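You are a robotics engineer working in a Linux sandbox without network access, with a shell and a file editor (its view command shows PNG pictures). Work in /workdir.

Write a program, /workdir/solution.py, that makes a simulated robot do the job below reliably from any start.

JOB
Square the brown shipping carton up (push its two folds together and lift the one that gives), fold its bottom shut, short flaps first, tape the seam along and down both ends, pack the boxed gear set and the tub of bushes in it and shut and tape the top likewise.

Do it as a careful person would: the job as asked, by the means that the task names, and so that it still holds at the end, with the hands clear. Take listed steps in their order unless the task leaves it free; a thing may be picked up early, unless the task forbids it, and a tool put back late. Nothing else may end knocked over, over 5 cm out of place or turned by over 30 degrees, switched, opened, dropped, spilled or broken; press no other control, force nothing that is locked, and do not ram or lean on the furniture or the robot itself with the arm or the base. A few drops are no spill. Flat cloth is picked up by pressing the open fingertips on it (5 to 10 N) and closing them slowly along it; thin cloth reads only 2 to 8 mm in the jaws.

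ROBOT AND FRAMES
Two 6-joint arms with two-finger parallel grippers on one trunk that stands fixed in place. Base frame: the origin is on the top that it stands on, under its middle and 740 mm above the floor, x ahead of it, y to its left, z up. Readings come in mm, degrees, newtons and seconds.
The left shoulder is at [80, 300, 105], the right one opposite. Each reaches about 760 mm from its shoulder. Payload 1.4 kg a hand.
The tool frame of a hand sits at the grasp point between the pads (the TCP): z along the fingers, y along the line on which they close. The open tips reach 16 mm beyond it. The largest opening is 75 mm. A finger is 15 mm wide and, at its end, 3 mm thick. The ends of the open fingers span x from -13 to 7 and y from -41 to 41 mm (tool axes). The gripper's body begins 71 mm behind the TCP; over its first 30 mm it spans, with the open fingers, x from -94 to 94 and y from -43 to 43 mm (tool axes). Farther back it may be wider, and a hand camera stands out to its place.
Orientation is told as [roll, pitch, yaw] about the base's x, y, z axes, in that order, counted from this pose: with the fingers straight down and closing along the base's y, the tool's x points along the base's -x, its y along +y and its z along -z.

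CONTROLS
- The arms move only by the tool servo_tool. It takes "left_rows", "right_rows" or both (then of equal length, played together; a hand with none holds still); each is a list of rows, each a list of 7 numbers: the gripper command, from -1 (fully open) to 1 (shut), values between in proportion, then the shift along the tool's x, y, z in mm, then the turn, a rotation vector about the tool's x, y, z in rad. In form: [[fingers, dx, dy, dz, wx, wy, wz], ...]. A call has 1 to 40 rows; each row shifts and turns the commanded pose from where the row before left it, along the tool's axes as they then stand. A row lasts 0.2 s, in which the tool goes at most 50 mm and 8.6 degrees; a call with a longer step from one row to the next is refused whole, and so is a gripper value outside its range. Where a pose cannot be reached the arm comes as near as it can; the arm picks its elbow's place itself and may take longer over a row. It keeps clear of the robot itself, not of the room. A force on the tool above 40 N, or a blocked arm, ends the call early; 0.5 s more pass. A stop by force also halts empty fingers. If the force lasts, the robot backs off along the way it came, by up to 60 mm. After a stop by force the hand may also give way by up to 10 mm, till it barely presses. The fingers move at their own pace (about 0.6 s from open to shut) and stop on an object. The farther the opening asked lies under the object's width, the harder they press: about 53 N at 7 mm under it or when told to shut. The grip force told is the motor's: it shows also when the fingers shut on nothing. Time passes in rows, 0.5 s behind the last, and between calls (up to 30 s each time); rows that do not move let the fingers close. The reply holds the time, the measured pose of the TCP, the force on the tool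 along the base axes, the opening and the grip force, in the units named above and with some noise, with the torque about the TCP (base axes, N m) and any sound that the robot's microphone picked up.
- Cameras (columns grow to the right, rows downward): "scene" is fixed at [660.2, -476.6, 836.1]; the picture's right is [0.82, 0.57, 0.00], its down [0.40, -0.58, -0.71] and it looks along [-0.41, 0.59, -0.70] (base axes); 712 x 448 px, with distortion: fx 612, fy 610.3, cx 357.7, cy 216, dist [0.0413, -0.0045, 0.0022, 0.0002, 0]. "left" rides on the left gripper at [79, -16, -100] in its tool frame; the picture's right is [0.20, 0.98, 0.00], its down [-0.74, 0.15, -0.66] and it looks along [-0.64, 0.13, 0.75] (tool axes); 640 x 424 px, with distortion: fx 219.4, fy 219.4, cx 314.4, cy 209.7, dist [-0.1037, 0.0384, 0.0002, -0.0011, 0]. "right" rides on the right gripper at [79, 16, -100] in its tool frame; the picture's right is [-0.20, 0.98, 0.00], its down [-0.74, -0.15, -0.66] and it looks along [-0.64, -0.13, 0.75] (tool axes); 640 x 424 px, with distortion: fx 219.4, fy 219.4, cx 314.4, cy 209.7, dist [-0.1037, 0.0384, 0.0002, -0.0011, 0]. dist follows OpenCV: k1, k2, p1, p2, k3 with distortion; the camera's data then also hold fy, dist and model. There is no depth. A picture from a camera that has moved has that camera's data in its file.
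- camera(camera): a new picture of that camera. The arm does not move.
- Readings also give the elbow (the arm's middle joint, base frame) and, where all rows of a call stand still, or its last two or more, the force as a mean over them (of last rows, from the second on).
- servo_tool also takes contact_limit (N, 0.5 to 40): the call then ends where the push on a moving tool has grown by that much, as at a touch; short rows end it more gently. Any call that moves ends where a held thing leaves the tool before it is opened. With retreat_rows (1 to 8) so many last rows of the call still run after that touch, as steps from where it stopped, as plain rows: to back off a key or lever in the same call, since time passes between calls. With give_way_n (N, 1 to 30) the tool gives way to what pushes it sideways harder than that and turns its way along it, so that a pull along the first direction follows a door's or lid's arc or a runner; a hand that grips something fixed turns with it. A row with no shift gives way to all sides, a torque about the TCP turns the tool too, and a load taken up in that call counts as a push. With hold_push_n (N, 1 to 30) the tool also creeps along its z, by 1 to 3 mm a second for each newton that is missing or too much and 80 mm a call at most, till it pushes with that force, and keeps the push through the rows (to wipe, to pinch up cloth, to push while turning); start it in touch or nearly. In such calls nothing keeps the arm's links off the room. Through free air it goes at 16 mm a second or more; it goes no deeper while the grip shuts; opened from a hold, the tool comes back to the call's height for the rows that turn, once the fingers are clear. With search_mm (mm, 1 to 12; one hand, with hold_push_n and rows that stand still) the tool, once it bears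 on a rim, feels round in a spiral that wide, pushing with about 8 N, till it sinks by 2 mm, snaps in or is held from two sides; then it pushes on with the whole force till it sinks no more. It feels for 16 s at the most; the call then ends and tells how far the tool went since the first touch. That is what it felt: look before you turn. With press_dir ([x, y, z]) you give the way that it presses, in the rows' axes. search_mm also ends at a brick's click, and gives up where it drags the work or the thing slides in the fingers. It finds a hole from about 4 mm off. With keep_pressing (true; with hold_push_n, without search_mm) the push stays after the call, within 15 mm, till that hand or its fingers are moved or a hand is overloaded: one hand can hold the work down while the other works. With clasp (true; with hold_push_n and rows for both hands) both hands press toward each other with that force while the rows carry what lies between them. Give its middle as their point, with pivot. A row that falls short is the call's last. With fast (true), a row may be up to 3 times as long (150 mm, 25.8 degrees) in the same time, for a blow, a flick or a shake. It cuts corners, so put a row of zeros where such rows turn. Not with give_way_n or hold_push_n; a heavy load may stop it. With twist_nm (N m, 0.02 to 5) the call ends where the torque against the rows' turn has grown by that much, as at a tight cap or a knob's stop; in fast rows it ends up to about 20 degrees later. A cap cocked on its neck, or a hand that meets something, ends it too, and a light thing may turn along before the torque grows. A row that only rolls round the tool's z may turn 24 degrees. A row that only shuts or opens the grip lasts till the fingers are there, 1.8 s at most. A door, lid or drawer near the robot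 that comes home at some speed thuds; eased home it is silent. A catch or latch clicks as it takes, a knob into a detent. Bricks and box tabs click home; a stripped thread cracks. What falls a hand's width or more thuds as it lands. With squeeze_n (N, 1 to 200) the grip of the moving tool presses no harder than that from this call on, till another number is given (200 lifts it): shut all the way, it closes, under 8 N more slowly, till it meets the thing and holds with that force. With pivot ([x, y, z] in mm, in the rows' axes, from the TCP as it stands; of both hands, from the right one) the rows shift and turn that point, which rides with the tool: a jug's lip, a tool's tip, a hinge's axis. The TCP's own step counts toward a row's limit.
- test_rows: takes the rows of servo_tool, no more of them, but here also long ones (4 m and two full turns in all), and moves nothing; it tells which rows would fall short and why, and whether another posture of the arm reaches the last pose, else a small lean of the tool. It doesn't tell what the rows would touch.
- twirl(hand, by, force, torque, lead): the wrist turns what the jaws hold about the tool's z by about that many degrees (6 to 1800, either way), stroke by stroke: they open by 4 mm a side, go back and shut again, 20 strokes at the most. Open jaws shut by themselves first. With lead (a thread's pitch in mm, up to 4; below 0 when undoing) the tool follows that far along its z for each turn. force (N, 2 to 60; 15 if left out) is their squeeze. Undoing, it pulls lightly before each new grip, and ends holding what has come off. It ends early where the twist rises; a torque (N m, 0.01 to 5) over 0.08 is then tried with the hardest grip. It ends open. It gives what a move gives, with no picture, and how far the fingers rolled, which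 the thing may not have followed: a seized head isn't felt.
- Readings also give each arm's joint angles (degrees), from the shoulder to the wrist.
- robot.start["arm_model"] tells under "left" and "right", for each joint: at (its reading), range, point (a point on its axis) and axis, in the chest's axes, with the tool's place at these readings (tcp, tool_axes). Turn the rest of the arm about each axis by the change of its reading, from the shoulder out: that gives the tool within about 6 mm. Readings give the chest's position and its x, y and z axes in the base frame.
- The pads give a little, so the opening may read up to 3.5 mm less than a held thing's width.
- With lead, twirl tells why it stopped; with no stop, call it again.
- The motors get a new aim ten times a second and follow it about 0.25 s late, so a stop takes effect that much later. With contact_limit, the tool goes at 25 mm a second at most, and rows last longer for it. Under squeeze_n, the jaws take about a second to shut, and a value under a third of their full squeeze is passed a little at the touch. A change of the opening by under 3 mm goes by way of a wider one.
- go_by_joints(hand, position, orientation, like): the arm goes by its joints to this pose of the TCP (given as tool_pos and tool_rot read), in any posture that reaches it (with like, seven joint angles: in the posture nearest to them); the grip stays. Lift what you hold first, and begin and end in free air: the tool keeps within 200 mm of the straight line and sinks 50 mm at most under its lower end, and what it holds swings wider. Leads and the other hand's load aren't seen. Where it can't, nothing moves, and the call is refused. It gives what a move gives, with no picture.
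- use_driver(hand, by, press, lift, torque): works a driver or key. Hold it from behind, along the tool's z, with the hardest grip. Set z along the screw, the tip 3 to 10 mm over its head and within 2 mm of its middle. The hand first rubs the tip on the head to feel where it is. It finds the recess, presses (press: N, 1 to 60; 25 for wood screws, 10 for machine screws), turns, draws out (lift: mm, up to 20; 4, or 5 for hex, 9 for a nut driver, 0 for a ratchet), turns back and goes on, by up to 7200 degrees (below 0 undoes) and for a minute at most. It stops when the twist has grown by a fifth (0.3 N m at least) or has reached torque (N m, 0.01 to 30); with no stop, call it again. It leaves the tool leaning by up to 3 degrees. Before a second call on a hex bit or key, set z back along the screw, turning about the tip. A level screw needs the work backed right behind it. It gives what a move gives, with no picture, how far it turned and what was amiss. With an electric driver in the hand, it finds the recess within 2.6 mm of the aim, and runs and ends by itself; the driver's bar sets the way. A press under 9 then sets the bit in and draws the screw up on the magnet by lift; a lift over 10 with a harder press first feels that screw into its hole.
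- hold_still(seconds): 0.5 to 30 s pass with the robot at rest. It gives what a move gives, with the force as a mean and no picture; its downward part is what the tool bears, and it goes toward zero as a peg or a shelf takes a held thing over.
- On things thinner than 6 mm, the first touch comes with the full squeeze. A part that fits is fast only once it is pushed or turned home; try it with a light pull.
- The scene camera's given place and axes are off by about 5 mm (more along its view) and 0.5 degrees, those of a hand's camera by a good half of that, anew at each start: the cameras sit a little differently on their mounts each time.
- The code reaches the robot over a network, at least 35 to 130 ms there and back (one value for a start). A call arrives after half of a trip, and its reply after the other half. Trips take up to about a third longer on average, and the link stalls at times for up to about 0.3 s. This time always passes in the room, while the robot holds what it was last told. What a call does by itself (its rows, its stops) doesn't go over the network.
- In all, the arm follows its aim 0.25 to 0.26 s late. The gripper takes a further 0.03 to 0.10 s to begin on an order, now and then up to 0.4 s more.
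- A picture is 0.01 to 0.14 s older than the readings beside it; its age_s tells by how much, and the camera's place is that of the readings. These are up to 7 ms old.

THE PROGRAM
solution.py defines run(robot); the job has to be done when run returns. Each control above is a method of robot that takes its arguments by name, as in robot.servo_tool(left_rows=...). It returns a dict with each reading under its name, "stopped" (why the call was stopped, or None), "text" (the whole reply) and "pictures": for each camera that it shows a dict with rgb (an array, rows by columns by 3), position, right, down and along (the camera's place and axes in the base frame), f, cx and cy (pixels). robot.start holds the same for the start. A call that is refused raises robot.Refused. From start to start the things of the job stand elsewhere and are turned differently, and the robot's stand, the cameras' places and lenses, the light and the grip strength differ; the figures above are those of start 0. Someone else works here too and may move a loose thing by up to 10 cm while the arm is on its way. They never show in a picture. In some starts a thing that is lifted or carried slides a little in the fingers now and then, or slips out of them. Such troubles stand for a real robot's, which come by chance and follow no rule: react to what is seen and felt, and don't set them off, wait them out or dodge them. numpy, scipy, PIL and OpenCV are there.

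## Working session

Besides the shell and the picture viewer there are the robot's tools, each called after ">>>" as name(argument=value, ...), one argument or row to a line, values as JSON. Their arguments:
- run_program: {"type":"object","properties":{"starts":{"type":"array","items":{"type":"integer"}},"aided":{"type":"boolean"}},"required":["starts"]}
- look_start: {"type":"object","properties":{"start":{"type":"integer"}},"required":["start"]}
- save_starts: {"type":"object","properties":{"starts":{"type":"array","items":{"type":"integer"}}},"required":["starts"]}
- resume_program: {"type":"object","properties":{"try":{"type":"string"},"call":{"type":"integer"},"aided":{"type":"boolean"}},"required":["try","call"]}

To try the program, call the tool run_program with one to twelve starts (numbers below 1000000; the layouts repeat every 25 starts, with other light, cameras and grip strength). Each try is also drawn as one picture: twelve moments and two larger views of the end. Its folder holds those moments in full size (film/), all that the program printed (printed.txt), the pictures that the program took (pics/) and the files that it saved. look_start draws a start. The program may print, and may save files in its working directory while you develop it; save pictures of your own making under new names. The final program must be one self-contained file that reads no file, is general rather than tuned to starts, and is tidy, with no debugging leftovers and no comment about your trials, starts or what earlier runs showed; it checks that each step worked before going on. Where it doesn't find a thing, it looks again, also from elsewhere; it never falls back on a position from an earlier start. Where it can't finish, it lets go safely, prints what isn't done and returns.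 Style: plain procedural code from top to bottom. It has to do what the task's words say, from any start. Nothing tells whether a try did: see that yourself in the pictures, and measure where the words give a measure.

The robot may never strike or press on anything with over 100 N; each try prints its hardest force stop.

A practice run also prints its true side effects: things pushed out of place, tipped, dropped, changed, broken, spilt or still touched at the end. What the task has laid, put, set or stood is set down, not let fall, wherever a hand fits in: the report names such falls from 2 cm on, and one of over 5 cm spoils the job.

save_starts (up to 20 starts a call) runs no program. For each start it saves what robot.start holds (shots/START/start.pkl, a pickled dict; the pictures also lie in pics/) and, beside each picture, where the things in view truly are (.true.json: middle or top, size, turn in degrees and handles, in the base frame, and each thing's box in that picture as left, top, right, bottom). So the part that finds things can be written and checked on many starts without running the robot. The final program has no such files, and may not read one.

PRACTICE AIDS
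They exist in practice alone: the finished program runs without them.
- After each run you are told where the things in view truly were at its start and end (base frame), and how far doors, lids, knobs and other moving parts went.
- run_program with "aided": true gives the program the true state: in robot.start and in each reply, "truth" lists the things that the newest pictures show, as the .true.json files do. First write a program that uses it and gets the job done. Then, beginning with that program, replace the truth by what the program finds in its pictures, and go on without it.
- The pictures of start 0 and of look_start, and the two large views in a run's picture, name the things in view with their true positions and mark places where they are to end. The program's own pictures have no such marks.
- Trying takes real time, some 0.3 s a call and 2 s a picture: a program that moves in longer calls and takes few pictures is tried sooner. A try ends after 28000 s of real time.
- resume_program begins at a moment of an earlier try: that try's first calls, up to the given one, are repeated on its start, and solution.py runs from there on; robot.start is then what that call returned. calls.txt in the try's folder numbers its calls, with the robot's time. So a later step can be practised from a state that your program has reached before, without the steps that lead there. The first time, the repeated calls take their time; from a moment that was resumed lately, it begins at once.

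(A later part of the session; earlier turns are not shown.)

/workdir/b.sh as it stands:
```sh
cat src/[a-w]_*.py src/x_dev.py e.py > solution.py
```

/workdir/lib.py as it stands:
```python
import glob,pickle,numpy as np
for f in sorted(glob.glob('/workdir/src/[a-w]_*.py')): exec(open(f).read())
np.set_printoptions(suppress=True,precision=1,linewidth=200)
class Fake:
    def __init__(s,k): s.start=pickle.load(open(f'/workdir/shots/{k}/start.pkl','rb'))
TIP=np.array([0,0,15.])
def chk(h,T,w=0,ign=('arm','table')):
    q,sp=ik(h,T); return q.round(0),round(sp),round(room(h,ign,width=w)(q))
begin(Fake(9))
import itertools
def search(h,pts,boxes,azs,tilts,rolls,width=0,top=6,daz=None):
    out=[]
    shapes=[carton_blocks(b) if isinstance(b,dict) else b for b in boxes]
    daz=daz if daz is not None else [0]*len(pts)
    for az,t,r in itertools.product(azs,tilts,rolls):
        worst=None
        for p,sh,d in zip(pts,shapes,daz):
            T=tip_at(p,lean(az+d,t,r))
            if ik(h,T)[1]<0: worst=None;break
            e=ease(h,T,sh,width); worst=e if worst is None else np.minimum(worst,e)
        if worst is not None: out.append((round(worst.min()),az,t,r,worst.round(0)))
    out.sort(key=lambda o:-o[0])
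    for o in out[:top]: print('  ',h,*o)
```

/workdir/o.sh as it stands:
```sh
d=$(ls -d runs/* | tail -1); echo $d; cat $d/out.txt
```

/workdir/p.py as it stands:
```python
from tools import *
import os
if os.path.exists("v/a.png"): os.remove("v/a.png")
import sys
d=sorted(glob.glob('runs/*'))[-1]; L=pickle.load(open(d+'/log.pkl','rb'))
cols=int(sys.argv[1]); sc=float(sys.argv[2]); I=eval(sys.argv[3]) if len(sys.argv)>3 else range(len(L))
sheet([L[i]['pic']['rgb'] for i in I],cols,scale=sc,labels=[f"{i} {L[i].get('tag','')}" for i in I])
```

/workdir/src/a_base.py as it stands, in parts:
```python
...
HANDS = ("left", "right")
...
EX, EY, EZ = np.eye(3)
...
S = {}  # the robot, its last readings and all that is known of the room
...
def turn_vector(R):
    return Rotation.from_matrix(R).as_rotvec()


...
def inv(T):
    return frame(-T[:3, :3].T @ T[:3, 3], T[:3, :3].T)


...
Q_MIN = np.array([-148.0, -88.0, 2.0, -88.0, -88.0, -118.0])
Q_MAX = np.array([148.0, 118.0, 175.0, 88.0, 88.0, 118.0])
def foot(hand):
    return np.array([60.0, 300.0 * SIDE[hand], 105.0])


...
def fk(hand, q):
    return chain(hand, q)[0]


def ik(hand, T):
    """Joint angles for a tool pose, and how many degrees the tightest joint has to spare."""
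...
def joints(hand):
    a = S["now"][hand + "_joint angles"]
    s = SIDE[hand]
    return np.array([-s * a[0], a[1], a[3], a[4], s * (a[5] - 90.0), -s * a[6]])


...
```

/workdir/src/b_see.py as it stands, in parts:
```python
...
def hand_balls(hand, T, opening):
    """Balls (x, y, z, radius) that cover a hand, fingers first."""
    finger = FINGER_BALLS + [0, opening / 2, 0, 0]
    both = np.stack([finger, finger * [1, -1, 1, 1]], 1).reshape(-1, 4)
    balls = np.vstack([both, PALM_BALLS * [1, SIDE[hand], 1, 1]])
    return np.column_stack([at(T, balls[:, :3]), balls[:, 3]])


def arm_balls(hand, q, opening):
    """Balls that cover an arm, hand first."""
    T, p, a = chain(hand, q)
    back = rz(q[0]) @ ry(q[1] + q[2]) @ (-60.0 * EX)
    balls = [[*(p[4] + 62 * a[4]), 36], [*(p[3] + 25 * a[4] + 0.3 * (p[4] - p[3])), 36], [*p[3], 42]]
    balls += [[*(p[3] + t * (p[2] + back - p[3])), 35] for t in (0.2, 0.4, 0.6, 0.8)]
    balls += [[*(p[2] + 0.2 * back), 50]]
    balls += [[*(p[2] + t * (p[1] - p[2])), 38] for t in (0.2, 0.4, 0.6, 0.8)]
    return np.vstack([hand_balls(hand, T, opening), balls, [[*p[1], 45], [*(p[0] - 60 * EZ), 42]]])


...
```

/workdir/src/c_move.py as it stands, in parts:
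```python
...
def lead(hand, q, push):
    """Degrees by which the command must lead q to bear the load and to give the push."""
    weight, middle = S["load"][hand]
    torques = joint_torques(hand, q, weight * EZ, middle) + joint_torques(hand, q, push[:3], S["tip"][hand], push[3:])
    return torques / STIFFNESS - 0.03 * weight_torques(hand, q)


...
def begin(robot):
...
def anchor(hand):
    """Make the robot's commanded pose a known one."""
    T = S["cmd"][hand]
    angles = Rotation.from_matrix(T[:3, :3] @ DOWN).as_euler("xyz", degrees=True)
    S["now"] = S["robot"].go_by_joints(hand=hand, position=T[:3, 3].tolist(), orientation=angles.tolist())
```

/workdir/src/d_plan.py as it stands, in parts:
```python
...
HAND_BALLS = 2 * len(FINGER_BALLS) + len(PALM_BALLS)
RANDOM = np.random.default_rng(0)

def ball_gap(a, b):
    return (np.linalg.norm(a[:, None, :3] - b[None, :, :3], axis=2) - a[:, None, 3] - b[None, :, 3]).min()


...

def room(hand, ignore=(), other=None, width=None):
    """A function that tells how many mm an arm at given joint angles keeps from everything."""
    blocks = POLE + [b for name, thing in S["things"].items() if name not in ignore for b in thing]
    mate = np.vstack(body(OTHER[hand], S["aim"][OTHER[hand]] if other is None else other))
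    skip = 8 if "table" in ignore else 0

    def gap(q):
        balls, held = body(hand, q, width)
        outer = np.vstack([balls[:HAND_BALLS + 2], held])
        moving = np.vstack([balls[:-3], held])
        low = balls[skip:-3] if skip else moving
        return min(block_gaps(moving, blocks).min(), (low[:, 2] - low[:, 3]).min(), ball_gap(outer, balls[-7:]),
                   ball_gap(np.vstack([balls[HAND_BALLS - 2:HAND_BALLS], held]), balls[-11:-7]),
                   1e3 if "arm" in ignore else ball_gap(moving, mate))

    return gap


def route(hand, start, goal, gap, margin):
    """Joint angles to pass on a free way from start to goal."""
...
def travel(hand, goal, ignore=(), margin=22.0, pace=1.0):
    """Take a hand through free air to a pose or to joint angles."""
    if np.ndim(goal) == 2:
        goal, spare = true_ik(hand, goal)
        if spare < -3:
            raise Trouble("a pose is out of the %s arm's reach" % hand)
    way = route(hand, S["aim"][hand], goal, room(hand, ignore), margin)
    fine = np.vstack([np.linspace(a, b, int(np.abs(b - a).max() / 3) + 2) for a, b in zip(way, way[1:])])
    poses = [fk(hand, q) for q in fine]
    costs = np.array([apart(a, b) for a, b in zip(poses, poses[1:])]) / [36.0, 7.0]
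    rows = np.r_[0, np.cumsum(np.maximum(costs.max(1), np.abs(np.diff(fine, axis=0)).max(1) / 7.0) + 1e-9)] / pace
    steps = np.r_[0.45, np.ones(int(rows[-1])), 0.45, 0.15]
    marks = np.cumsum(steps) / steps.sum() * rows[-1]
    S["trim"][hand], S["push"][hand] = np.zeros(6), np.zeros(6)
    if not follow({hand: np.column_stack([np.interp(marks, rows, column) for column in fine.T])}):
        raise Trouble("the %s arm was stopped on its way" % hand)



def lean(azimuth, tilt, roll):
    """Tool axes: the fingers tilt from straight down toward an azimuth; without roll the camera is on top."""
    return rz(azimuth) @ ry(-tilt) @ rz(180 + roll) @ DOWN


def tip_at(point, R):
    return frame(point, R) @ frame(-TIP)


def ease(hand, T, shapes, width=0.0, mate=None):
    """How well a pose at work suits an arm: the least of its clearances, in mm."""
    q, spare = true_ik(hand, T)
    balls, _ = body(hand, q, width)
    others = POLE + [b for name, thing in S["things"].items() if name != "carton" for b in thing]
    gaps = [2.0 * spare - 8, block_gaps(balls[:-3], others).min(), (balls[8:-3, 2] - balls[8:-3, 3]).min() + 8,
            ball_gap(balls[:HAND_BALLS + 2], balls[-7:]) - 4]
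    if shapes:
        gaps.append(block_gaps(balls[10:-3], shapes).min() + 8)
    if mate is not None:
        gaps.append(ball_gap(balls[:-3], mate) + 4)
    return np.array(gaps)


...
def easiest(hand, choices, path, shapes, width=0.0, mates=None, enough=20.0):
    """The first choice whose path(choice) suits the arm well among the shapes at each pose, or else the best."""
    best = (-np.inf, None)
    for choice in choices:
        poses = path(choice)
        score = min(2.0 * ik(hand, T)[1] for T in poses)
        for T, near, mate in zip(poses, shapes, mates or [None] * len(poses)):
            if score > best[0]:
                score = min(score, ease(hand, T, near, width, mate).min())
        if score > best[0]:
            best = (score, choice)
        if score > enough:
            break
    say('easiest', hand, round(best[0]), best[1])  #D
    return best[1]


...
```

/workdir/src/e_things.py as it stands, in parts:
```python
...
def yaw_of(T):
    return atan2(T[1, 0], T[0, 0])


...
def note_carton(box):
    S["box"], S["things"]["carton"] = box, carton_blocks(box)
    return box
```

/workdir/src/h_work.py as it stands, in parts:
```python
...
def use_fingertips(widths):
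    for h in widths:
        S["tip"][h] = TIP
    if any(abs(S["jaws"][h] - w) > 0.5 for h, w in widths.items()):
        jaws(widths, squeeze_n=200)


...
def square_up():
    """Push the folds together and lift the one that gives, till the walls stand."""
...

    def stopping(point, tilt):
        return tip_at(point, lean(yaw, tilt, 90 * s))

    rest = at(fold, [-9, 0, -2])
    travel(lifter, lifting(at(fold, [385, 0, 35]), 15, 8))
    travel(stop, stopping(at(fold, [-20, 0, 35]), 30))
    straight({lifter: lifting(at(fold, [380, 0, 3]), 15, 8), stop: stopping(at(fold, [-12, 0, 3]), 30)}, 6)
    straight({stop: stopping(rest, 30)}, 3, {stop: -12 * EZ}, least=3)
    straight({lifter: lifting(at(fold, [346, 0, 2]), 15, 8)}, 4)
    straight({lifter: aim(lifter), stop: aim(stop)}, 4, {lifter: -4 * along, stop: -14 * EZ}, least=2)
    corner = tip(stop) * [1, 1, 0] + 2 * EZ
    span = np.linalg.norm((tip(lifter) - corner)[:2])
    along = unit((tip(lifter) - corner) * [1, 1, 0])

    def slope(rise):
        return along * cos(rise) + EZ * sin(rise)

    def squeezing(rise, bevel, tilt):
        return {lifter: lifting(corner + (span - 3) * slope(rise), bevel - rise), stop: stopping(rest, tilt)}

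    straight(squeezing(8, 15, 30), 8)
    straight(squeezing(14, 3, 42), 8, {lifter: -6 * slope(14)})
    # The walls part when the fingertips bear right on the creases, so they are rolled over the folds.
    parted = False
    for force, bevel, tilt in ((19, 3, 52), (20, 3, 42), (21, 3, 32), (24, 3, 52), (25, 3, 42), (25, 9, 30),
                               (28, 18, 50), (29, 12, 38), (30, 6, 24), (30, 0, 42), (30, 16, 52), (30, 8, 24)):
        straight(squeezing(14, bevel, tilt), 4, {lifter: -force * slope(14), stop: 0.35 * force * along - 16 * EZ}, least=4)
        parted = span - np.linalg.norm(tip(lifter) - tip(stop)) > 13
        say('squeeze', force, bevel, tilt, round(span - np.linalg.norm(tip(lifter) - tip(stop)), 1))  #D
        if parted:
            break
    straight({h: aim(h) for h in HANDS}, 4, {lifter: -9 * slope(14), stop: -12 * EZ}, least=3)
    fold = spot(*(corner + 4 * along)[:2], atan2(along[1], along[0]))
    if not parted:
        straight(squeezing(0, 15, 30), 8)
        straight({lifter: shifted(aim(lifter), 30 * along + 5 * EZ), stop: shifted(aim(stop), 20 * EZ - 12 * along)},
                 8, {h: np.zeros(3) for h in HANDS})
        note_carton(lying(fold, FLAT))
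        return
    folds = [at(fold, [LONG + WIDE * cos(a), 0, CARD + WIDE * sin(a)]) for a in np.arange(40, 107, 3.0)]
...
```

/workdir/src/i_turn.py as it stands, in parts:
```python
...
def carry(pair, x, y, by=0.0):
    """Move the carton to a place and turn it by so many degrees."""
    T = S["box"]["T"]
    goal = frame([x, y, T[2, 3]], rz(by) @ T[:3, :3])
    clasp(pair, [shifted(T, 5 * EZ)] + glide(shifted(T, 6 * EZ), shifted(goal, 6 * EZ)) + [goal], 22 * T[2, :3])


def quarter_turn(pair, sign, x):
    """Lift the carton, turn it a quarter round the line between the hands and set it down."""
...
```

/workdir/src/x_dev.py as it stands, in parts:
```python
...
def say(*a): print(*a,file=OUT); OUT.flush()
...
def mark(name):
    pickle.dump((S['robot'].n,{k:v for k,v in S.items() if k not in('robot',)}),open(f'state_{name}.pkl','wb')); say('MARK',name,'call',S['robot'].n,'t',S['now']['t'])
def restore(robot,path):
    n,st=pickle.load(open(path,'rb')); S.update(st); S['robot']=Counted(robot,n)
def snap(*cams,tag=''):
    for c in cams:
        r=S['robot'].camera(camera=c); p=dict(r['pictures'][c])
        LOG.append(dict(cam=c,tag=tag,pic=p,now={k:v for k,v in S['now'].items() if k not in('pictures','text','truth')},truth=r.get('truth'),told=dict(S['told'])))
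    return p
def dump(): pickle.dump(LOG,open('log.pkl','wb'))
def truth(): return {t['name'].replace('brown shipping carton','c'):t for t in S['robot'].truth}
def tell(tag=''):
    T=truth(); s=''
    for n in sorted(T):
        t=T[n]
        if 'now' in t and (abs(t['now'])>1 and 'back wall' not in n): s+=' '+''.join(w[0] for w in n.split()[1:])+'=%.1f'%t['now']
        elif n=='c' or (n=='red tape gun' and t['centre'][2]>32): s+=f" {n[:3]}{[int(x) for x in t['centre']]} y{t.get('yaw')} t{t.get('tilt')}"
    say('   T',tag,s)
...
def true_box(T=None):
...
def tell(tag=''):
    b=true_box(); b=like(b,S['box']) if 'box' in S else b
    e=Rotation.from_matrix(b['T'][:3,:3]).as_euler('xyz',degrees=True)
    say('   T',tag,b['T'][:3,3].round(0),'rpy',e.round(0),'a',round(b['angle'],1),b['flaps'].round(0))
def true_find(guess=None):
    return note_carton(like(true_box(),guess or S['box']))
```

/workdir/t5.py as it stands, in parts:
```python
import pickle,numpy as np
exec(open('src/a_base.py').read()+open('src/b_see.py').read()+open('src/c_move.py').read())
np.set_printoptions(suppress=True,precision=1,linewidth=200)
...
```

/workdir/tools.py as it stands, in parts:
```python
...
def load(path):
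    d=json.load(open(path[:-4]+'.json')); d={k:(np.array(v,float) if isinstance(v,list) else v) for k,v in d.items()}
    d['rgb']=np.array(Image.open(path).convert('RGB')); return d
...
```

```bash
cd /workdir && sh o.sh
```

```text
runs/030_start9
30 [ 0. -3. 23.] [ 1. -2. 23.] [ 28. -13. 155.  29.  15.  34.] -15.238028261493795 [-0.1 -0.1  0.1 -0.3 -0.5  0. ]
  ! 14 ["right hand out of reach, approached as far as the arm can: row 3 (row 3: the arm would meet the robot's body; short by 14.0 mm and 3.0 degrees)"]
ck (most recent call last):
  File "solution.py", line 950, in run
    try: trial(robot)
  File "solution.py", line 989, in trial
    straight({h:P},8); straight({h:P},8,{h:[0,0,-16]},least=3); a=F(); q=S['told'][h].round(0); g=room(h,('table','arm'))(q)
  File "solution.py", line 403, in straight
    return through({h: [between(start[h], T, (i + 1) / n) for i in range(n)] for h, T in goals.items()},
                   pushes, **options)
  File "solution.py", line 395, in through
    return follow({h: [q for q, _ in path] for h, path in solved.items()}, pushes, **options)
  File "solution.py", line 387, in follow
    return send(told, **options)
  File "solution.py", line 956, in send
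    if not ok and not S.get('lenient'): raise Trouble('stopped '+S['now']['text'].split('\n')[-1])
<run_path>.Trouble: stopped chest axes: [[1.0, 0.0, 0.0001], [0.0, 1.0, -0.0001], [-0.0001, 0.0001, 1.0]]


real 17
```

```bash
cd /workdir && cat > t7.py <<'E'
exec(open('lib.py').read())
for h in HANDS: S['tip'][h]=TIP
def cm(h,T,F):
    q,sp=ik(h,T); q=q+lead(h,q,np.r_[F,0,0,0]); return '%4d/%3d'%(room(h,('table','arm'),width=0)(q),min((q-Q_MIN).min(),(Q_MAX-q).min()))
for x in (195,215,235):
  for y in (-115,-95,-75):
    print('stop',x,y,' | '.join(' '.join(cm('right',tip_at([x,y,-2],lean(az,t,r)),F) for t,F in ((30,[0,3,-10]),(52,[0,13,-14]),(50,[0,4,-7]))) for az,r in ((80,90),(90,90),(100,90),(90,-90),(110,-90))))
  for y in (250,280,310):
    print('lift',x,y,' | '.join(' '.join(cm('left',tip_at([x,y-d,z],lean(az,t,r)),F) for d,z,t,F in ((0,35,15,[0,0,0]),(0,3,15,[0,0,0]),(40,88,-11,[0,-25,-6]))) for az,r in ((260,-90),(270,-90),(270,90))))
E
python3 t7.py
```

```text
stop 195 -115    8/ 21   -8/  8   -1/  9 |    9/ 26   -6/ 16    0/ 17 |   10/ 31   -7/ 25    0/ 26 |    0/-11  -17/-24   -8/-23 |    6/-45   -5/-53   -1/-55
stop 195 -95    7/ 22   -8/  7   -2/  9 |    8/ 27   -7/ 16   -1/ 17 |    9/ 32   -7/ 25   -1/ 25 |    0/ -5  -18/-13  -10/-12 |    5/-38   -6/-58   -1/-56
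stop 195 -75    6/ 24   -9/  8   -3/  9 |    7/ 29   -7/ 16   -1/ 17 |    8/ 34   -7/ 25   -1/ 26 |    0/ -1  -18/ -5  -11/ -5 |    4/-33   -6/-48   -2/-46
lift 195 250   -1/ 27  -16/ 32  122/ 36 |    3/ 28  -12/ 30  120/ 34 |  -17/-59  -22/-59   90/-14
lift 195 280   -4/ 25  -19/ 33  109/ 32 |   -7/ 26  -23/ 31  118/ 30 |  -17/-44  -24/-44  100/-21
lift 195 310    5/ 23   -7/ 32   77/ 28 |   -3/ 24  -18/ 33   92/ 26 |  -14/-29  -18/-29   68/-32
stop 215 -115    7/ 25   -8/ 12   -1/ 13 |    9/ 30   -7/ 21   -1/ 22 |    9/ 35   -8/ 30   -1/ 31 |    1/-16  -15/-29   -7/-28 |    6/-49   -6/-50   -1/-53
stop 215 -95    6/ 26   -9/ 11   -2/ 13 |    8/ 31   -8/ 20   -1/ 21 |    9/ 37   -8/ 30   -1/ 30 |    0/-11  -16/-18   -8/-18 |    5/-43   -6/-61   -2/-60
stop 215 -75    5/ 28   -9/ 12   -3/ 13 |    7/ 33   -8/ 20   -2/ 21 |    8/ 38   -9/ 30   -1/ 30 |    0/ -6  -17/-10   -9/-10 |    4/-37   -7/-53   -2/-51
lift 215 250   13/ 28    0/ 36  123/ 35 |   16/ 29    2/ 34  121/ 33 |    1/-60   -5/-60  103/-19
lift 215 280   10/ 26   -1/ 34  112/ 32 |    8/ 27   -5/ 35  117/ 30 |    2/-47   -6/-47  105/-27
lift 215 310   18/ 24    7/ 33   83/ 28 |   10/ 26   -2/ 34   97/ 26 |    4/-34    0/-34   76/-37
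stop 235 -115    7/ 29   -9/ 16   -2/ 18 |    8/ 34   -8/ 26   -1/ 26 |    9/ 40   -9/ 35   -1/ 36 |    1/-21  -14/-33   -6/-32 |    6/-53   -7/-48   -1/-50
stop 235 -95    6/ 30  -10/ 16   -2/ 17 |    7/ 35   -9/ 25   -2/ 26 |    8/ 41   -9/ 35   -2/ 35 |    0/-16  -16/-23   -8/-23 |    5/-47   -8/-57   -2/-59
stop 235 -75    5/ 31  -10/ 16   -3/ 18 |    6/ 37   -9/ 25   -2/ 26 |    7/ 42  -10/ 35   -2/ 35 |    0/-11  -17/-15   -9/-15 |    4/-41   -8/-57   -3/-55
lift 235 250   28/ 29   18/ 37  122/ 35 |   31/ 30   19/ 38  120/ 32 |   20/-60   13/-60  118/-24
lift 235 280   26/ 27   17/ 35  117/ 32 |   23/ 28   12/ 37  117/ 30 |   22/-49   12/-49  114/-32
lift 235 310   32/ 25   24/ 33   90/ 29 |   25/ 27   16/ 35  102/ 26 |   24/-37   20/-37   86/-41
```

```bash
cd /workdir && python3 - <<'E'
s=open('src/d_plan.py').read()
s=s.replace('''def room(hand''','''def own_gap(balls):
    """How far a hand keeps from its own arm."""
    return min(ball_gap(balls[:HAND_BALLS + 2], balls[-7:]), ball_gap(balls[HAND_BALLS - 2:HAND_BALLS], balls[-11:-7]))


def room(hand''')
s=s.replace('''        outer = np.vstack([balls[:HAND_BALLS + 2], held])
''','')
s=s.replace('''ball_gap(outer, balls[-7:]),
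                   ball_gap(np.vstack([balls[HAND_BALLS - 2:HAND_BALLS], held]), balls[-11:-7]),
''','''own_gap(balls),
                   ball_gap(held, balls[-11:]) if len(held) else 1e3,
''')
s=s.replace("ball_gap(balls[:HAND_BALLS + 2], balls[-7:]) - 4]","own_gap(balls) - 4]")
open('src/d_plan.py','w').write(s)
import json,glob
for k in range(25):
    T={}
    for f in glob.glob(f'shots/{k}/pics/*.true.json'):
        for t in json.load(open(f))['things']: T[t['name']]=t
    print(k,[(n[:14],[int(x) for x in t['centre'][:2]],t.get('yaw')) for n,t in T.items() if 'centre' in t and not any(w in n for w in('shipping','gear','tub of','tape gun'))])
E
sed -i "s/room(h,('table','arm'),width=0)(q)/own_gap(arm_balls(h,q,0))/; s/,(90,-90),(110,-90))/)/; s/,(270,90))/)/" t7.py; python3 t7.py
```

```text
0 [('blue plug', [325, -496], -90.0), ('blue motor lea', [201, -470], None)]
1 [('blue plug', [325, -496], -90.0), ('blue motor lea', [201, -470], None)]
2 [('blue plug', [325, -496], -90.0), ('blue motor lea', [201, -470], None)]
3 [('blue plug', [325, -496], -90.0), ('blue motor lea', [201, -470], None)]
4 [('carton leaflet', [507, -64], -86.0), ('blue motor lea', [149, 520], None)]
5 [('carton leaflet', [447, -184], -92.0), ('blue motor lea', [149, 520], None)]
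6 [('carton leaflet', [464, -108], -100.0), ('blue motor lea', [149, 520], None), ('blue plug', [25, 494], 90.0)]
7 [('blue plug', [325, -496], -90.0), ('blue motor lea', [201, -470], None)]
8 [('blue plug', [325, -546], -90.0), ('blue motor lea', [201, -520], None)]
9 [('blue plug', [325, -496], -90.0), ('blue motor lea', [201, -470], None)]
10 [('blue plug', [325, -496], -90.0), ('blue motor lea', [201, -470], None)]
11 [('blue plug', [325, -496], -90.0), ('blue motor lea', [201, -470], None)]
12 [('carton leaflet', [501, -91], -93.0), ('blue motor lea', [149, 520], None)]
13 [('blue plug', [325, -496], -90.0), ('blue motor lea', [201, -470], None)]
14 [('blue plug', [275, -546], -90.0), ('blue motor lea', [151, -520], None)]
15 [('carton leaflet', [482, -238], -96.0), ('blue motor lea', [149, 520], None), ('blue plug', [25, 494], 90.0)]
16 [('blue plug', [325, -546], -90.0), ('blue motor lea', [201, -520], None)]
17 [('blue plug', [225, -496], -90.0), ('blue motor lea', [101, -470], None)]
18 [('blue plug', [325, -496], -90.0), ('blue motor lea', [201, -470], None)]
19 [('blue plug', [325, -496], -90.0), ('blue motor lea', [201, -470], None)]
20 [('blue plug', [325, -496], -90.0), ('blue motor lea', [201, -470], None)]
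21 [('blue plug', [275, -546], -90.0), ('blue motor lea', [151, -520], None)]
22 [('carton leaflet', [441, 65], -87.0), ('blue motor lea', [149, 620], None)]
23 [('carton leaflet', [471, -228], -83.0), ('blue motor lea', [149, 520], None)]
24 [('carton leaflet', [482, -78], -102.0), ('blue motor lea', [149, 520], None)]
stop 195 -115   76/ 21   48/  8   50/  9 |   64/ 26   39/ 16   39/ 17 |   57/ 31   41/ 25   35/ 26
stop 195 -95   93/ 22   56/  7   60/  9 |   82/ 27   57/ 16   56/ 17 |   74/ 32   57/ 25   51/ 25
stop 195 -75  108/ 24   63/  8   67/  9 |  100/ 29   75/ 16   74/ 17 |   92/ 34   74/ 25   68/ 26
lift 195 250   -1/ 27  -16/ 32  124/ 36 |    3/ 28  -12/ 30  122/ 34
lift 195 280   -4/ 25  -19/ 33  109/ 32 |   -7/ 26  -23/ 31  118/ 30
lift 195 310    5/ 23   -7/ 32   77/ 28 |   -3/ 24  -18/ 33   92/ 26
stop 215 -115   81/ 25   53/ 12   55/ 13 |   72/ 30   48/ 21   47/ 22 |   66/ 35   53/ 30   47/ 31
stop 215 -95   99/ 26   70/ 11   72/ 13 |   89/ 31   65/ 20   64/ 21 |   83/ 37   67/ 30   62/ 30
stop 215 -75  116/ 28   82/ 12   86/ 13 |  107/ 33   82/ 20   81/ 21 |  100/ 38   83/ 30   78/ 30
lift 215 250   13/ 28    0/ 36  123/ 35 |   16/ 29    2/ 34  121/ 33
lift 215 280   10/ 26   -1/ 34  112/ 32 |    8/ 27   -5/ 35  117/ 30
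lift 215 310   18/ 24    7/ 33   83/ 28 |   10/ 26   -2/ 34   97/ 26
stop 235 -115   89/ 29   60/ 16   63/ 18 |   81/ 34   59/ 26   58/ 26 |   78/ 40   67/ 35   61/ 36
stop 235 -95  106/ 30   77/ 16   79/ 17 |   98/ 35   74/ 25   73/ 26 |   93/ 41   80/ 35   74/ 35
stop 235 -75  123/ 31   94/ 16   96/ 18 |  115/ 37   91/ 25   89/ 26 |  109/ 42   95/ 35   89/ 35
lift 235 250   28/ 29   18/ 37  122/ 35 |   31/ 30   19/ 38  120/ 32
lift 235 280   26/ 27   17/ 35  117/ 32 |   23/ 28   12/ 37  117/ 30
lift 235 310   32/ 25   24/ 33   90/ 29 |   25/ 27   16/ 35  102/ 26
```

```bash
cd /workdir && cat > t7.py <<'E'
exec(open('lib.py').read())
for h in HANDS: S['tip'][h]=TIP
def cm(h,T,F):
    q,sp=ik(h,T); q=q+lead(h,q,np.r_[F,0,0,0]); b=arm_balls(h,q,0); print(q.round(0),round(own_gap(b)),b[HAND_BALLS-1],b[0])
for t,f in((30,16),(42,10.7),(42,16)): cm('right',tip_at([200,-120,-2],lean(82,t,90)),[0,0,-f])
cm('right',tip_at([186,-110,-2],lean(82,52,90)),[1,7,-16])
cm('right',tip_at([186,-110,-2],lean(82,50,90)),[0,0,-12])
cm('right',tip_at([215,-110,-2],lean(82,52,90)),[1,13,-14])
E
python3 t7.py; python3 - <<'E'
import os; os.chdir('/workdir')
from tools import *
L=pickle.load(open('runs/027_start9/log.pkl','rb'))
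import inspect; print(inspect.getsource(ortho))
E
```

```text
[ 26. -12. 153.  29.  16.  36.] 60 [  98.5 -169.9   89.7   19. ] [ 180.8 -157.6  -30.3    4. ]
[ 18. -14. 159.  18.  30.  31.] 49 [ 100.  -184.5   83.7   19. ] [ 188.3 -143.8  -25.3    4. ]
[ 18. -13. 160.  20.  26.  30.] 46 [  94.5 -188.7   76.    19. ] [ 180.7 -156.5  -37.4    4. ]
[ 16. -14. 168.   4.  37.  34.] 46 [  85.  -187.1   65.7   19. ] [ 178.9 -132.4  -31.9    4. ]
[ 17. -15. 167.   8.  35.  34.] 46 [  82.5 -186.6   70.4   19. ] [ 173.1 -135.9  -32.3    4. ]
[ 15.  -6. 161.   2.  42.  32.] 58 [ 117.7 -183.4   73.8   19. ] [ 211.1 -117.4  -17.1    4. ]
def ortho(p,o,ex,ey,w,h,s):
    a,b=np.meshgrid(np.arange(w)/s,np.arange(h)/s)
    X=np.array(o)+a[...,None]*np.array(ex)+b[...,None]*np.array(ey)
    uv=proj(p,X).astype(np.float32)
    return cv2.remap(p['rgb'],uv[...,0],uv[...,1],cv2.INTER_CUBIC)
```

```bash
cd /workdir && cat > e.py <<'E'
def trial(robot):
    begin(robot); h='right'
    use_fingertips({h:0})
    travel(h,tip_at([290,-200,60],lean(70,40,90)))
    def test(q):
        D=inv(S['cmd'][h])@fk(h,q)
        r=robot.test_rows(right_rows=[[1,*D[:3,3].tolist(),*turn_vector(D[:3,:3]).tolist()]])
        return r['text']
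    q0=np.array([18,-13,160,20,26,30.])
    say(test(q0)[:300])
    for j in range(6):
        say(j,[int('body' in test(q0+d*np.eye(6)[j])) for d in (-30,-20,-10,-5,5,10,20,30)])
    R=[]
    for i in range(250):
        q=RANDOM.uniform([-20,-30,130,-40,-55,-115],[60,30,172,70,55,115]); t=test(q); R.append((q,t))
    pickle.dump(R,open('tests.pkl','wb'))
E
sh b.sh
```

```text
(no output)
```

>>> run_program(
  starts=[9],
  aided=true,
)

```text
start 9: the program ran to its end; ended at 24 s after 301 calls; force stops 0; side effects: none; picture: runs/031_start9/film.png
truly, at the start (base frame, mm): brown shipping carton middle [215.0, 140.0, 2.0], turned 90.0 degrees; boxed gear set middle [346.0, -104.0, 18.0], turned 88.0 degrees; brown shipping carton inside top [257.0, 140.0, 79.0], turned 90.0 degrees; tub of bushes middle [132.0, -51.0, 19.0], turned 80.0 degrees; brown shipping carton back bottom flap middle [301.0, 290.0, 11.0], turned to 0.0 degrees (shut 90.0, open 0.0); blue plug middle [325.0, -444.0, 7.0], turned -90.0 degrees; brown shipping carton back wall middle [215.0, 290.0, 11.0], turned to 178.0 degrees (shut 90.0, open 0.0); brown shipping carton front bottom flap middle [301.0, 140.0, 2.0], turned to 0.0 degrees (shut 90.0, open 0.0); brown shipping carton left bottom flap middle [297.0, 110.0, 8.0], turned to 0.0 degrees (shut 90.0, open 0.0); blue plug middle [325.0, -496.0, 7.0], turned -90.0 degrees; brown shipping carton left wall middle [215.0, 110.0, 8.0], turned to 2.0 degrees (shut 90.0, open 0.0); brown shipping carton back top flap middle [129.0, 290.0, 11.0], turned to 0.0 degrees (shut 90.0, open 0.0); blue motor lead middle [201.0, -470.0, 3.0]; brown shipping carton front top flap middle [129.0, 140.0, 2.0], turned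 to 0.0 degrees (shut 90.0, open 0.0); brown shipping carton left top flap middle [133.0, 110.0, 8.0], turned to 0.0 degrees (shut 90.0, open 0.0); red tape gun middle [186.0, 541.0, 29.0], turned -170.0 degrees
truly, at the end (base frame, mm): brown shipping carton middle [215.0, 140.0, 2.0], turned 90.0 degrees; boxed gear set middle [346.0, -104.0, 18.0], turned 88.0 degrees; brown shipping carton inside top [257.0, 140.0, 79.0], turned 90.0 degrees; tub of bushes middle [132.0, -51.0, 19.0], turned 80.0 degrees; brown shipping carton back bottom flap middle [301.0, 290.0, 11.0], turned to 0.0 degrees (shut 90.0, open 0.0); brown shipping carton back wall middle [215.0, 290.0, 11.0], turned to 178.0 degrees (shut 90.0, open 0.0); brown shipping carton front bottom flap middle [301.0, 140.0, 2.0], turned to 0.0 degrees (shut 90.0, open 0.0); brown shipping carton left bottom flap middle [297.0, 110.0, 8.0], turned to 0.0 degrees (shut 90.0, open 0.0); blue plug middle [325.0, -444.0, 7.0], turned -90.0 degrees; brown shipping carton left wall middle [215.0, 110.0, 8.0], turned to 2.0 degrees (shut 90.0, open 0.0); blue motor lead middle [201.0, -470.0, 3.0]; brown shipping carton back top flap middle [129.0, 290.0, 11.0], turned to 0.0 degrees (shut 90.0, open 0.0); blue plug middle [325.0, -496.0, 7.0], turned -90.0 degrees; brown shipping carton front top flap middle [129.0, 140.0, 2.0], turned to 0.0 degrees (shut 90.0, open 0.0); brown shipping carton left top flap middle [133.0, 110.0, 8.0], turned to 0.0 degrees (shut 90.0, open 0.0); red tape gun middle [186.0, 541.0, 29.0], turned -170.0 degrees
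truly, parts that move: brown shipping carton back bottom flap turns from 90 (shut) to 0 (open) degrees: 0 at the start, 0 to 0 on the way, 0 at the end; brown shipping carton back wall turns from 90 (shut) to 0 (open) degrees: 178 at the start, 178 to 178 on the way, 178 at the end; brown shipping carton front bottom flap turns from 90 (shut) to 0 (open) degrees: 0 at the start, 0 to 0 on the way, 0 at the end; brown shipping carton left bottom flap turns from 90 (shut) to 0 (open) degrees: 0 at the start, 0 to 0 on the way, 0 at the end; brown shipping carton left wall turns from 90 (shut) to 0 (open) degrees: 2 at the start, 2 to 2 on the way, 2 at the end; brown shipping carton back top flap turns from 90 (shut) to 0 (open) degrees: 0 at the start, 0 to 0 on the way, 0 at the end; brown shipping carton front top flap turns from 90 (shut) to 0 (open) degrees: 0 at the start, 0 to 0 on the way, 0 at the end; brown shipping carton left top flap turns from 90 (shut) to 0 (open) degrees: 0 at the start, 0 to 0 on the way, 0 at the end
```

```bash
cd /workdir && sh o.sh; python3 - <<'E'
exec(open('lib.py').read())
R=pickle.load(open(sorted(glob.glob('runs/*'))[-1]+'/tests.pkl','rb'))
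rows=[]
for q,t in R:
    b=arm_balls('right',q,0); lo=b[:HAND_BALLS][np.argmin((b[:,2]-b[:,3])[:HAND_BALLS])]
    rows.append((int('body' in t),round(own_gap(b)),lo.round(0),q.round(0)))
for r in sorted([r for r in rows if r[0]],key=lambda r:-r[1])[:22]: print(*r)
print()
for r in sorted([r for r in rows if not r[0]],key=lambda r:r[1])[:6]: print(*r)
print()
for r in sorted([r for r in rows if not r[0]],key=lambda r:r[2][2])[:6]: print(*r)
E
```

```text
runs/031_start9
every row is in reach
0 [0, 0, 0, 0, 0, 0, 0, 0]
1 [0, 0, 0, 0, 0, 1, 1, 1]
2 [0, 0, 0, 0, 1, 1, 1, 1]
3 [0, 0, 0, 0, 0, 0, 0, 1]
4 [1, 1, 1, 0, 0, 0, 0, 0]
5 [1, 1, 1, 1, 0, 0, 0, 0]
real 62
1 57 [ 135. -422. -110.    4.] [-15.  16. 164.   4. -23. -51.]
1 41 [ 147. -190. -141.    4.] [ 37.  21. 158.   1.   8.  15.]
1 31 [ 193. -440.  -87.    4.] [-13.   9. 160.   1. -32. -21.]
1 30 [ 105. -290. -147.    4.] [ 19.  23. 169.  -1.   8. -41.]
1 28 [ 167. -271.  -82.   13.] [ -5.  28. 164.  13.  34.  24.]
1 27 [  74. -205.  -92.    4.] [ 45.  -3. 167.  26.  32. -72.]
1 23 [ 140. -244. -154.    4.] [ 52.  24. 167.  -9. -10.   2.]
1 17 [ 174. -299.  -14.    4.] [ -8. -16. 149.  54.  17. -52.]
1 15 [ 236. -314.   16.    4.] [ -9. -29. 148.  44.  13. -40.]
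1 9 [ 148. -393.  -95.    4.] [ 23.  19. 172.  -1. -36. -25.]
1 7 [  50. -227.  -36.    4.] [  29.   14.  153.   63.   35. -114.]
1 3 [ 182. -328.  -71.    4.] [ 39.   2. 164.  22. -41.  33.]
1 -2 [  91. -167.  -80.    4.] [ 25.   6. 166.  11.  36.   5.]
1 -2 [ 122. -302.  -38.    4.] [ 36.  12. 148.  52. -19.  28.]
1 -3 [  99. -302.  -80.    4.] [ 53.  -1. 166.  37. -23.  62.]
1 -3 [ 125. -237.  -14.   13.] [ -6.   5. 170.  39.  53.  17.]
1 -4 [ 117. -129.   -9.    4.] [ 30.   3. 146.  41.  48. -24.]
1 -5 [ 117. -185.   17.    4.] [ -8. -25. 161.  55.  43.   2.]
1 -5 [ 145. -246.   26.    4.] [  6.   5. 134.  70.  17.  -9.]
1 -6 [ 199. -347.  -30.    4.] [ 46.  -6. 166.  42. -33. -95.]
1 -7 [  35. -149.  -62.    4.] [ 38.   4. 171.   6.  54. -19.]
1 -8 [  -9. -232.  -52.    4.] [ 50.  -2. 168.  44.  46. -86.]

0 -2 [ 137. -381.  -25.    4.] [ 18. -10. 161.  53. -20. -79.]
0 3 [ 148. -287.   10.   13.] [ 34.   4. 156.  58. -36. -81.]
0 12 [ 135. -246.  -36.   19.] [ 22. -25. 171.  23. -54.  63.]
0 15 [ 136. -404.  -67.    4.] [  8.  -4. 171.  22. -27. -59.]
0 16 [ 147. -378.  -11.    4.] [ 20.  -4. 155.  54. -23. -53.]
0 16 [ 193. -271.   12.    4.] [ 28. -21. 145.  54.  -3. -38.]

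0 79 [ 196. -292. -168.    4.] [ 19.  29. 163.  -6. -25.  84.]
0 97 [ 171. -193. -164.    4.] [ 49.  27. 157.   1.  10. -79.]
0 62 [ 165. -217. -163.    4.] [ 12.  30. 169. -23.  10.  45.]
0 83 [ 255. -276. -153.    4.] [-17.  29. 164. -26.  38. -56.]
0 120 [ 238. -169. -143.    4.] [ 15.  27. 151.   7.  13. 114.]
0 151 [ 209. -123. -136.    4.] [ 44.  25. 141.  19.  -6.  99.]
```

```bash
cd /workdir && python3 - <<'E'
exec(open('lib.py').read())
R=pickle.load(open(sorted(glob.glob('runs/*'))[-1]+'/tests.pkl','rb'))
D=[(q,int('body' in t)) for q,t in R]
q0=np.array([18,-13,160,20,26,30.]); tab=[[0]*8,[0,0,0,0,0,1,1,1],[0,0,0,0,1,1,1,1],[0]*7+[1],[1,1,1,0,0,0,0,0],[1,1,1,1,0,0,0,0]]
for j in range(6):
    for d,v in zip((-30,-20,-10,-5,5,10,20,30),tab[j]): D.append((q0+d*np.eye(6)[j],v))
B=[(arm_balls('right',q,0),v) for q,v in D]
B=[(b,v) for b,v in B if own_gap(b)>4]
for b,v in B:
    c=b[HAND_BALLS-1,:3]-foot('right')*[1,1,0]
    if v or np.hypot(*c[:2])<105: print(v,c.round(0),round(np.hypot(*c[:2])),round(own_gap(b)))
E
```

```text
1 [ 99. -22. -16.] 102 7
1 [ 17. -59. -21.] 62 30
0 [ 75.  54. -36.] 92 12
1 [27. 85. 54.] 89 28
1 [ 10. -67.  25.] 68 9
0 [ 44. -83. 123.] 94 24
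1 [ 15.  80. -17.] 81 41
1 [  24. -114.   26.] 116 57
1 [ 67. -66.  98.] 94 15
0 [51. 61. 75.] 80 17
0 [ 90.  18. -52.] 92 72
1 [ 80. -15. -22.] 81 27
0 [96.  9. 72.] 97 28
1 [ 50. -76.  92.] 91 17
1 [ 48. -69.   9.] 84 31
0 [97.  2. 10.] 97 42
0 [ 80. -34. 132.] 87 16
0 [70. 70. 46.] 99 35
0 [82. 41. 90.] 92 17
0 [ 29.  95. 125.] 99 29
1 [  1.  16. -38.] 16 23
0 [ 88. -53.  -9.] 102 25
1 [ 29. 109.  69.] 113 45
1 [ 22. 107.  62.] 109 45
1 [ 15. 104.  57.] 105 45
1 [ 10. 103.  68.] 103 40
1 [-15.  95.  62.] 96 19
0 [  2. 100. 110.] 100 28
1 [-10.  96. 130.] 97 10
1 [51. 93. 33.] 106 45
1 [ 45. 101.  46.] 111 50
1 [ 39. 107.  61.] 114 48
1 [30. 72. 55.] 78 18
1 [30. 92. 66.] 96 31
1 [ 32. 101.  71.] 106 38
```

```bash
cd /workdir && python3 - <<'E'
s=open('src/b_see.py').read()
s=s.replace('''    return np.vstack([hand_balls(hand, T, opening), balls, [[*p[1], 45], [*(p[0] - 60 * EZ), 42]]])''','''    balls += [[*p[1], 45], [*(p[0] - 60 * EZ), 42], [*(p[0] + [0, 75, -70]), 48], [*(p[0] + [0, -75, -70]), 48]]
    return np.vstack([hand_balls(hand, T, opening), balls])''')
open('src/b_see.py','w').write(s)
s=open('src/d_plan.py').read()
s=s.replace(':-3',':FIXED').replace('balls[-7:]','balls[UPPER_ARM:]').replace('balls[-11:-7]','balls[FOREARM:UPPER_ARM]').replace('balls[-11:]','balls[FOREARM:]')
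s=s.replace("RANDOM =","FOREARM, UPPER_ARM, FIXED = -13, -9, -5  # where these parts begin among an arm's balls\nRANDOM =")
s=s.replace('''    way = route(hand''','''    if np.abs(joints(hand) - S["aim"][hand]).max() > 3.5:
        say('ANCHOR', hand, joints(hand) - S["aim"][hand])  #D
        anchor(hand)
    way = route(hand''')
s=s.replace("best[1])  #D","np.array(best[1]))  #D")
open('src/d_plan.py','w').write(s)
s=open('src/h_work.py').read()
s=s.replace("{stop: -12 * EZ}, least=3)","{stop: 2 * along - 8 * EZ}, least=3)")
s=s.replace("{lifter: -4 * along, stop: -14 * EZ}","{lifter: -4 * along, stop: 6 * along - 11 * EZ}")
s=s.replace("stop: 0.35 * force * along - 16 * EZ","stop: 0.65 * force * along - 14 * EZ")
s=s.replace("{lifter: -9 * slope(14), stop: -12 * EZ}","{lifter: -9 * slope(14), stop: 6 * along - 9 * EZ}")
open('src/h_work.py','w').write(s)
E
cat > e.py <<'E'
def trial(robot):
    restore(robot,'/workdir/runs/010_start9/state_flat.pkl')
    note_carton(true_box()); tell()
    square_up(); snap('scene'); tell(); true_find()
    mark('sq')
    carry((0,1),212,110,90-yaw_of(S['box']['T'])); snap('scene'); tell(); true_find()
    quarter_turn((0,1),-1,235); snap('scene'); tell(); true_find()
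    carry((0,1),225,0,90-yaw_of(S['box']['T'])); snap('scene'); tell(); true_find()
    mark('stood')
E
sh b.sh
```

```text
(no output)
```

>>> resume_program(
  try="010_start9",
  call=43,
  aided=true,
)

```text
start 9: the program ran to its end; ended at 185 s after 53 calls; force stops 0; side effects: none; picture: runs/032_start9/film.png
truly, at the start (base frame, mm): brown shipping carton middle [215.0, 140.0, 2.0], turned 90.0 degrees; boxed gear set middle [346.0, -104.0, 18.0], turned 88.0 degrees; brown shipping carton inside top [257.0, 140.0, 79.0], turned 90.0 degrees; tub of bushes middle [132.0, -51.0, 19.0], turned 80.0 degrees; brown shipping carton back bottom flap middle [301.0, 290.0, 11.0], turned to 0.0 degrees (shut 90.0, open 0.0); blue plug middle [325.0, -444.0, 7.0], turned -90.0 degrees; brown shipping carton back wall middle [215.0, 290.0, 11.0], turned to 178.0 degrees (shut 90.0, open 0.0); brown shipping carton front bottom flap middle [301.0, 140.0, 2.0], turned to 0.0 degrees (shut 90.0, open 0.0); brown shipping carton left bottom flap middle [297.0, 110.0, 8.0], turned to 0.0 degrees (shut 90.0, open 0.0); blue plug middle [325.0, -496.0, 7.0], turned -90.0 degrees; brown shipping carton left wall middle [215.0, 110.0, 8.0], turned to 2.0 degrees (shut 90.0, open 0.0); brown shipping carton back top flap middle [129.0, 290.0, 11.0], turned to 0.0 degrees (shut 90.0, open 0.0); blue motor lead middle [201.0, -470.0, 3.0]; brown shipping carton front top flap middle [129.0, 140.0, 2.0], turned to 0.0 degrees (shut 90.0, open 0.0); brown shipping carton left top flap middle [133.0, 110.0, 8.0], turned to 0.0 degrees (shut 90.0, open 0.0); red tape gun middle [186.0, 541.0, 29.0], turned -170.0 degrees
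truly, at the end (base frame, mm): brown shipping carton middle [284.0, -27.0, 2.0], turned 106.0 degrees; boxed gear set middle [349.0, -310.0, 18.0], turned 88.0 degrees; brown shipping carton inside top [325.0, -15.0, 79.0], turned 106.0 degrees; tub of bushes middle [248.0, -336.0, 19.0], turned 80.0 degrees; brown shipping carton right wall middle [248.0, 99.0, 74.0], turned to 71.3 degrees (shut 90.0, open 0.0); brown shipping carton left top flap middle [228.0, -129.0, 75.0], turned to 0.2 degrees (shut 90.0, open 0.0); brown shipping carton right top flap middle [169.0, 75.0, 74.0], turned to 1.1 degrees (shut 90.0, open 0.0); brown shipping carton right bottom flap middle [327.0, 121.0, 74.0], turned to 0.2 degrees (shut 90.0, open 0.0); brown shipping carton left wall middle [307.0, -107.0, 75.0], turned to 71.3 degrees (shut 90.0, open 0.0); brown shipping carton back top flap middle [188.0, -5.0, 148.0], turned to 0.0 degrees (shut 90.0, open 0.0); brown shipping carton back wall middle [271.0, 19.0, 148.0], turned to 108.7 degrees (shut 90.0, open 0.0); brown shipping carton front top flap middle [201.0, -51.0, 3.0], turned to 1.3 degrees (shut 90.0, open 0.0); brown shipping carton back bottom flap middle [354.0, 43.0, 148.0], turned to 0.1 degrees (shut 90.0, open 0.0); brown shipping carton left bottom flap middle [386.0, -83.0, 75.0], turned to 1.1 degrees (shut 90.0, open 0.0); brown shipping carton front bottom flap middle [367.0, -3.0, 2.0], turned to 1.0 degrees (shut 90.0, open 0.0); blue motor lead middle [201.0, -470.0, 3.0]
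truly, parts that move: brown shipping carton back bottom flap turns from 90 (shut) to 0 (open) degrees: 0 at the start, 0 to 0.1 on the way, 0.1 at the end; brown shipping carton back wall turns from 90 (shut) to 0 (open) degrees: 178 at the start, 45 to 178 on the way, 108.7 at the end; brown shipping carton front bottom flap turns from 90 (shut) to 0 (open) degrees: 0 at the start, 0 to 1.1 on the way, 1 at the end; brown shipping carton left bottom flap turns from 90 (shut) to 0 (open) degrees: 0 at the start, 0 to 1.5 on the way, 1.1 at the end; brown shipping carton left wall turns from 90 (shut) to 0 (open) degrees: 2 at the start, 2 to 135 on the way, 71.3 at the end; brown shipping carton back top flap turns from 90 (shut) to 0 (open) degrees: 0 at the start, 0 to 0 on the way, 0 at the end; brown shipping carton front top flap turns from 90 (shut) to 0 (open) degrees: 0 at the start, 0 to 2.3 on the way, 1.3 at the end; brown shipping carton left top flap turns from 90 (shut) to 0 (open) degrees: 0 at the start, 0 to 1.2 on the way, 0.2 at the end
```

```bash
cd /workdir && sh o.sh; python3 p.py 4 0.5
```

```text
runs/032_start9
   T  [208.  78.   6.] rpy [90.  0. 83.] a 2.0 [ 0. -0.  0.  0.  0. -0.  0.  0.]
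squeeze 19 3 52 20.1
 56 93.5 l aim [206.  63. 136.] d [ -2.4 -11.7  -3.7] push [ 1.1 -1.5 -0.7] 0.0 
   T  [191. -37.  76.] rpy [90.  1. 82.] a 111.2 [ 2. -0.  0.  0. -0. -0.  0. -0.]
   T  [201.  26.  69.] rpy [90.  0. 82.] a 60.7 [ 1. -0.  0.  0. -0. -0.  0. -0.]
 62 105.6 l aim [205.  54. 145.] d [ 1.7 -0.4 -1.5] push [-0.  -0.7 -3.9] 36.1 
   T  [193. -26.  78.] rpy [90.  1. 81.] a 103.5 [ 1. -0.  0.  0. -0. -0.  0.  0.]
   T  [194. -27.  77.] rpy [90. -0. 82.] a 103.0 [ 1. -0.  0.  0. -0. -0.  0.  0.]
 66 129.3 l aim [197.  -8.  99.] d [1.6 5.5 2.9] push [-0.7 -3.  -9. ] 36.0 
   T  [189. -60.  57.] rpy [90. -0. 82.] a 135.0 [ 1. -0.  0.  0. -0. -0.  0.  0.]
 67 132.7 l aim [211. 103. 147.] d [ 0.6 -2.4  0.5] push [-0.2  0.  -3.1] 36.0 
   T  [195.  -8.  79.] rpy [90. -0. 83.] a 92.2 [ 1. -0.  0.  0. -0. -0.  0.  0.]
   T  [195.  -6.  79.] rpy [90. -0. 83.] a 90.5 [ 1. -0.  0.  0. -0. -0.  0.  0.]
MARK sq call 69 t 134.3
easiest left 21 [-75.  50. -45.]
easiest right 30 [90. 58. 90.]
 74 144.2 l aim [210. 108. 102.] d [-2.2 -1.7  2.8] push [-0.2 -5.  -0.5] 0.0 
 74 144.2 r aim [ 180. -118.  100.] d [0.7 5.9 1.4] push [ 1.2 -9.2  9.2] 0.0 
   T  [195.  -6.  79.] rpy [90.  0. 83.] a 90.5 [ 1. -0.  0.  0. -0. -0.  0.  0.]
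 75 147.4 l aim [212. 225. 102.] d [-0.8 -0.1  1.1] push [ 0.4 -6.3 -0.7] 0.0 
 75 147.4 r aim [212.  -2. 100.] d [0.6 7.1 1.5] push [ 1.1 -1.3  5.7] 0.0 
   T  [216. 108.  81.] rpy [90. -2. 89.] a 80.6 [ 1. -0.  0.  0. -0.  2.  0.  0.]
   T  [216. 108.  77.] rpy [90.  0. 89.] a 80.3 [ 1. -0.  0.  0. -0.  2.  0.  0.]
easiest left 20 [-60.  58. -45.]
 83 159.3 l aim [218. 220.  58.] d [-5.9 -5.1  0.8] push [ 0.8 -3.4  1.1] 0.0 
 83 159.3 r aim [214.  -9.  97.] d [-1.5  1.9 -2.3] push [2.5 0.4 1.8] 51.5 
   T  [214. 104.  77.] rpy [90.  0. 90.] a 80.5 [ 1. -0.  0.  0. -0.  1.  0.  0.]
 84 165.1 l aim [254. 220. 126.] d [-8.9 -7.9  3.3] push [ 1.1 -1.1 -0.3] 0.0 
 84 165.1 r aim [215.  -9. 123.] d [ 0.3 18.6 21.2] push [-4.2 -9.7  6.6] 51.6 
   T  [206. 111. 141.] rpy [ 32.  -0. 110.] a 63.6 [ 1.  0.  0.  0. -0.  2.  2.  0.]
   T  [271. 102.  76.] rpy [-90.   0. 117.] a 106.1 [1. 1. 0. 1. 1. 0. 0. 0.]
easiest left 24 [-90.  58. -45.]
easiest right 39 [90. 58. 90.]
 93 180.2 l aim [220. 201.  66.] d [ 8.2 -3.8  8.5] push [ 0.4 -2.4  0.6] 0.0 
 93 180.2 r aim [315.  14. 126.] d [-9.1  6.3  2.3] push [-0.9 -2.3  4.4] 0.0 
   T  [298. 101.  69.] rpy [-90.  -0. 123.] a 120.0 [0. 1. 0. 1. 1. 0. 0. 1.]
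 94 183.4 l aim [225. 112.  65.] d [-1.8 -5.  12.9] push [ 0.8 -1.5 -0.1] 0.0 
 94 183.4 r aim [225. -97. 126.] d [-2.   9.4  9.9] push [ 0.8 -9.2  5.4] 0.0 
   T  [274.   2.  74.] rpy [-92.  -0. 106.] a 114.0 [0. 1. 0. 2. 1. 0. 0. 1.]
   T  [278.  -4.  75.] rpy [-90.   0. 106.] a 108.7 [0. 1. 0. 1. 1. 0. 0. 1.]
MARK stood call 96 t 185.0
real 157
```

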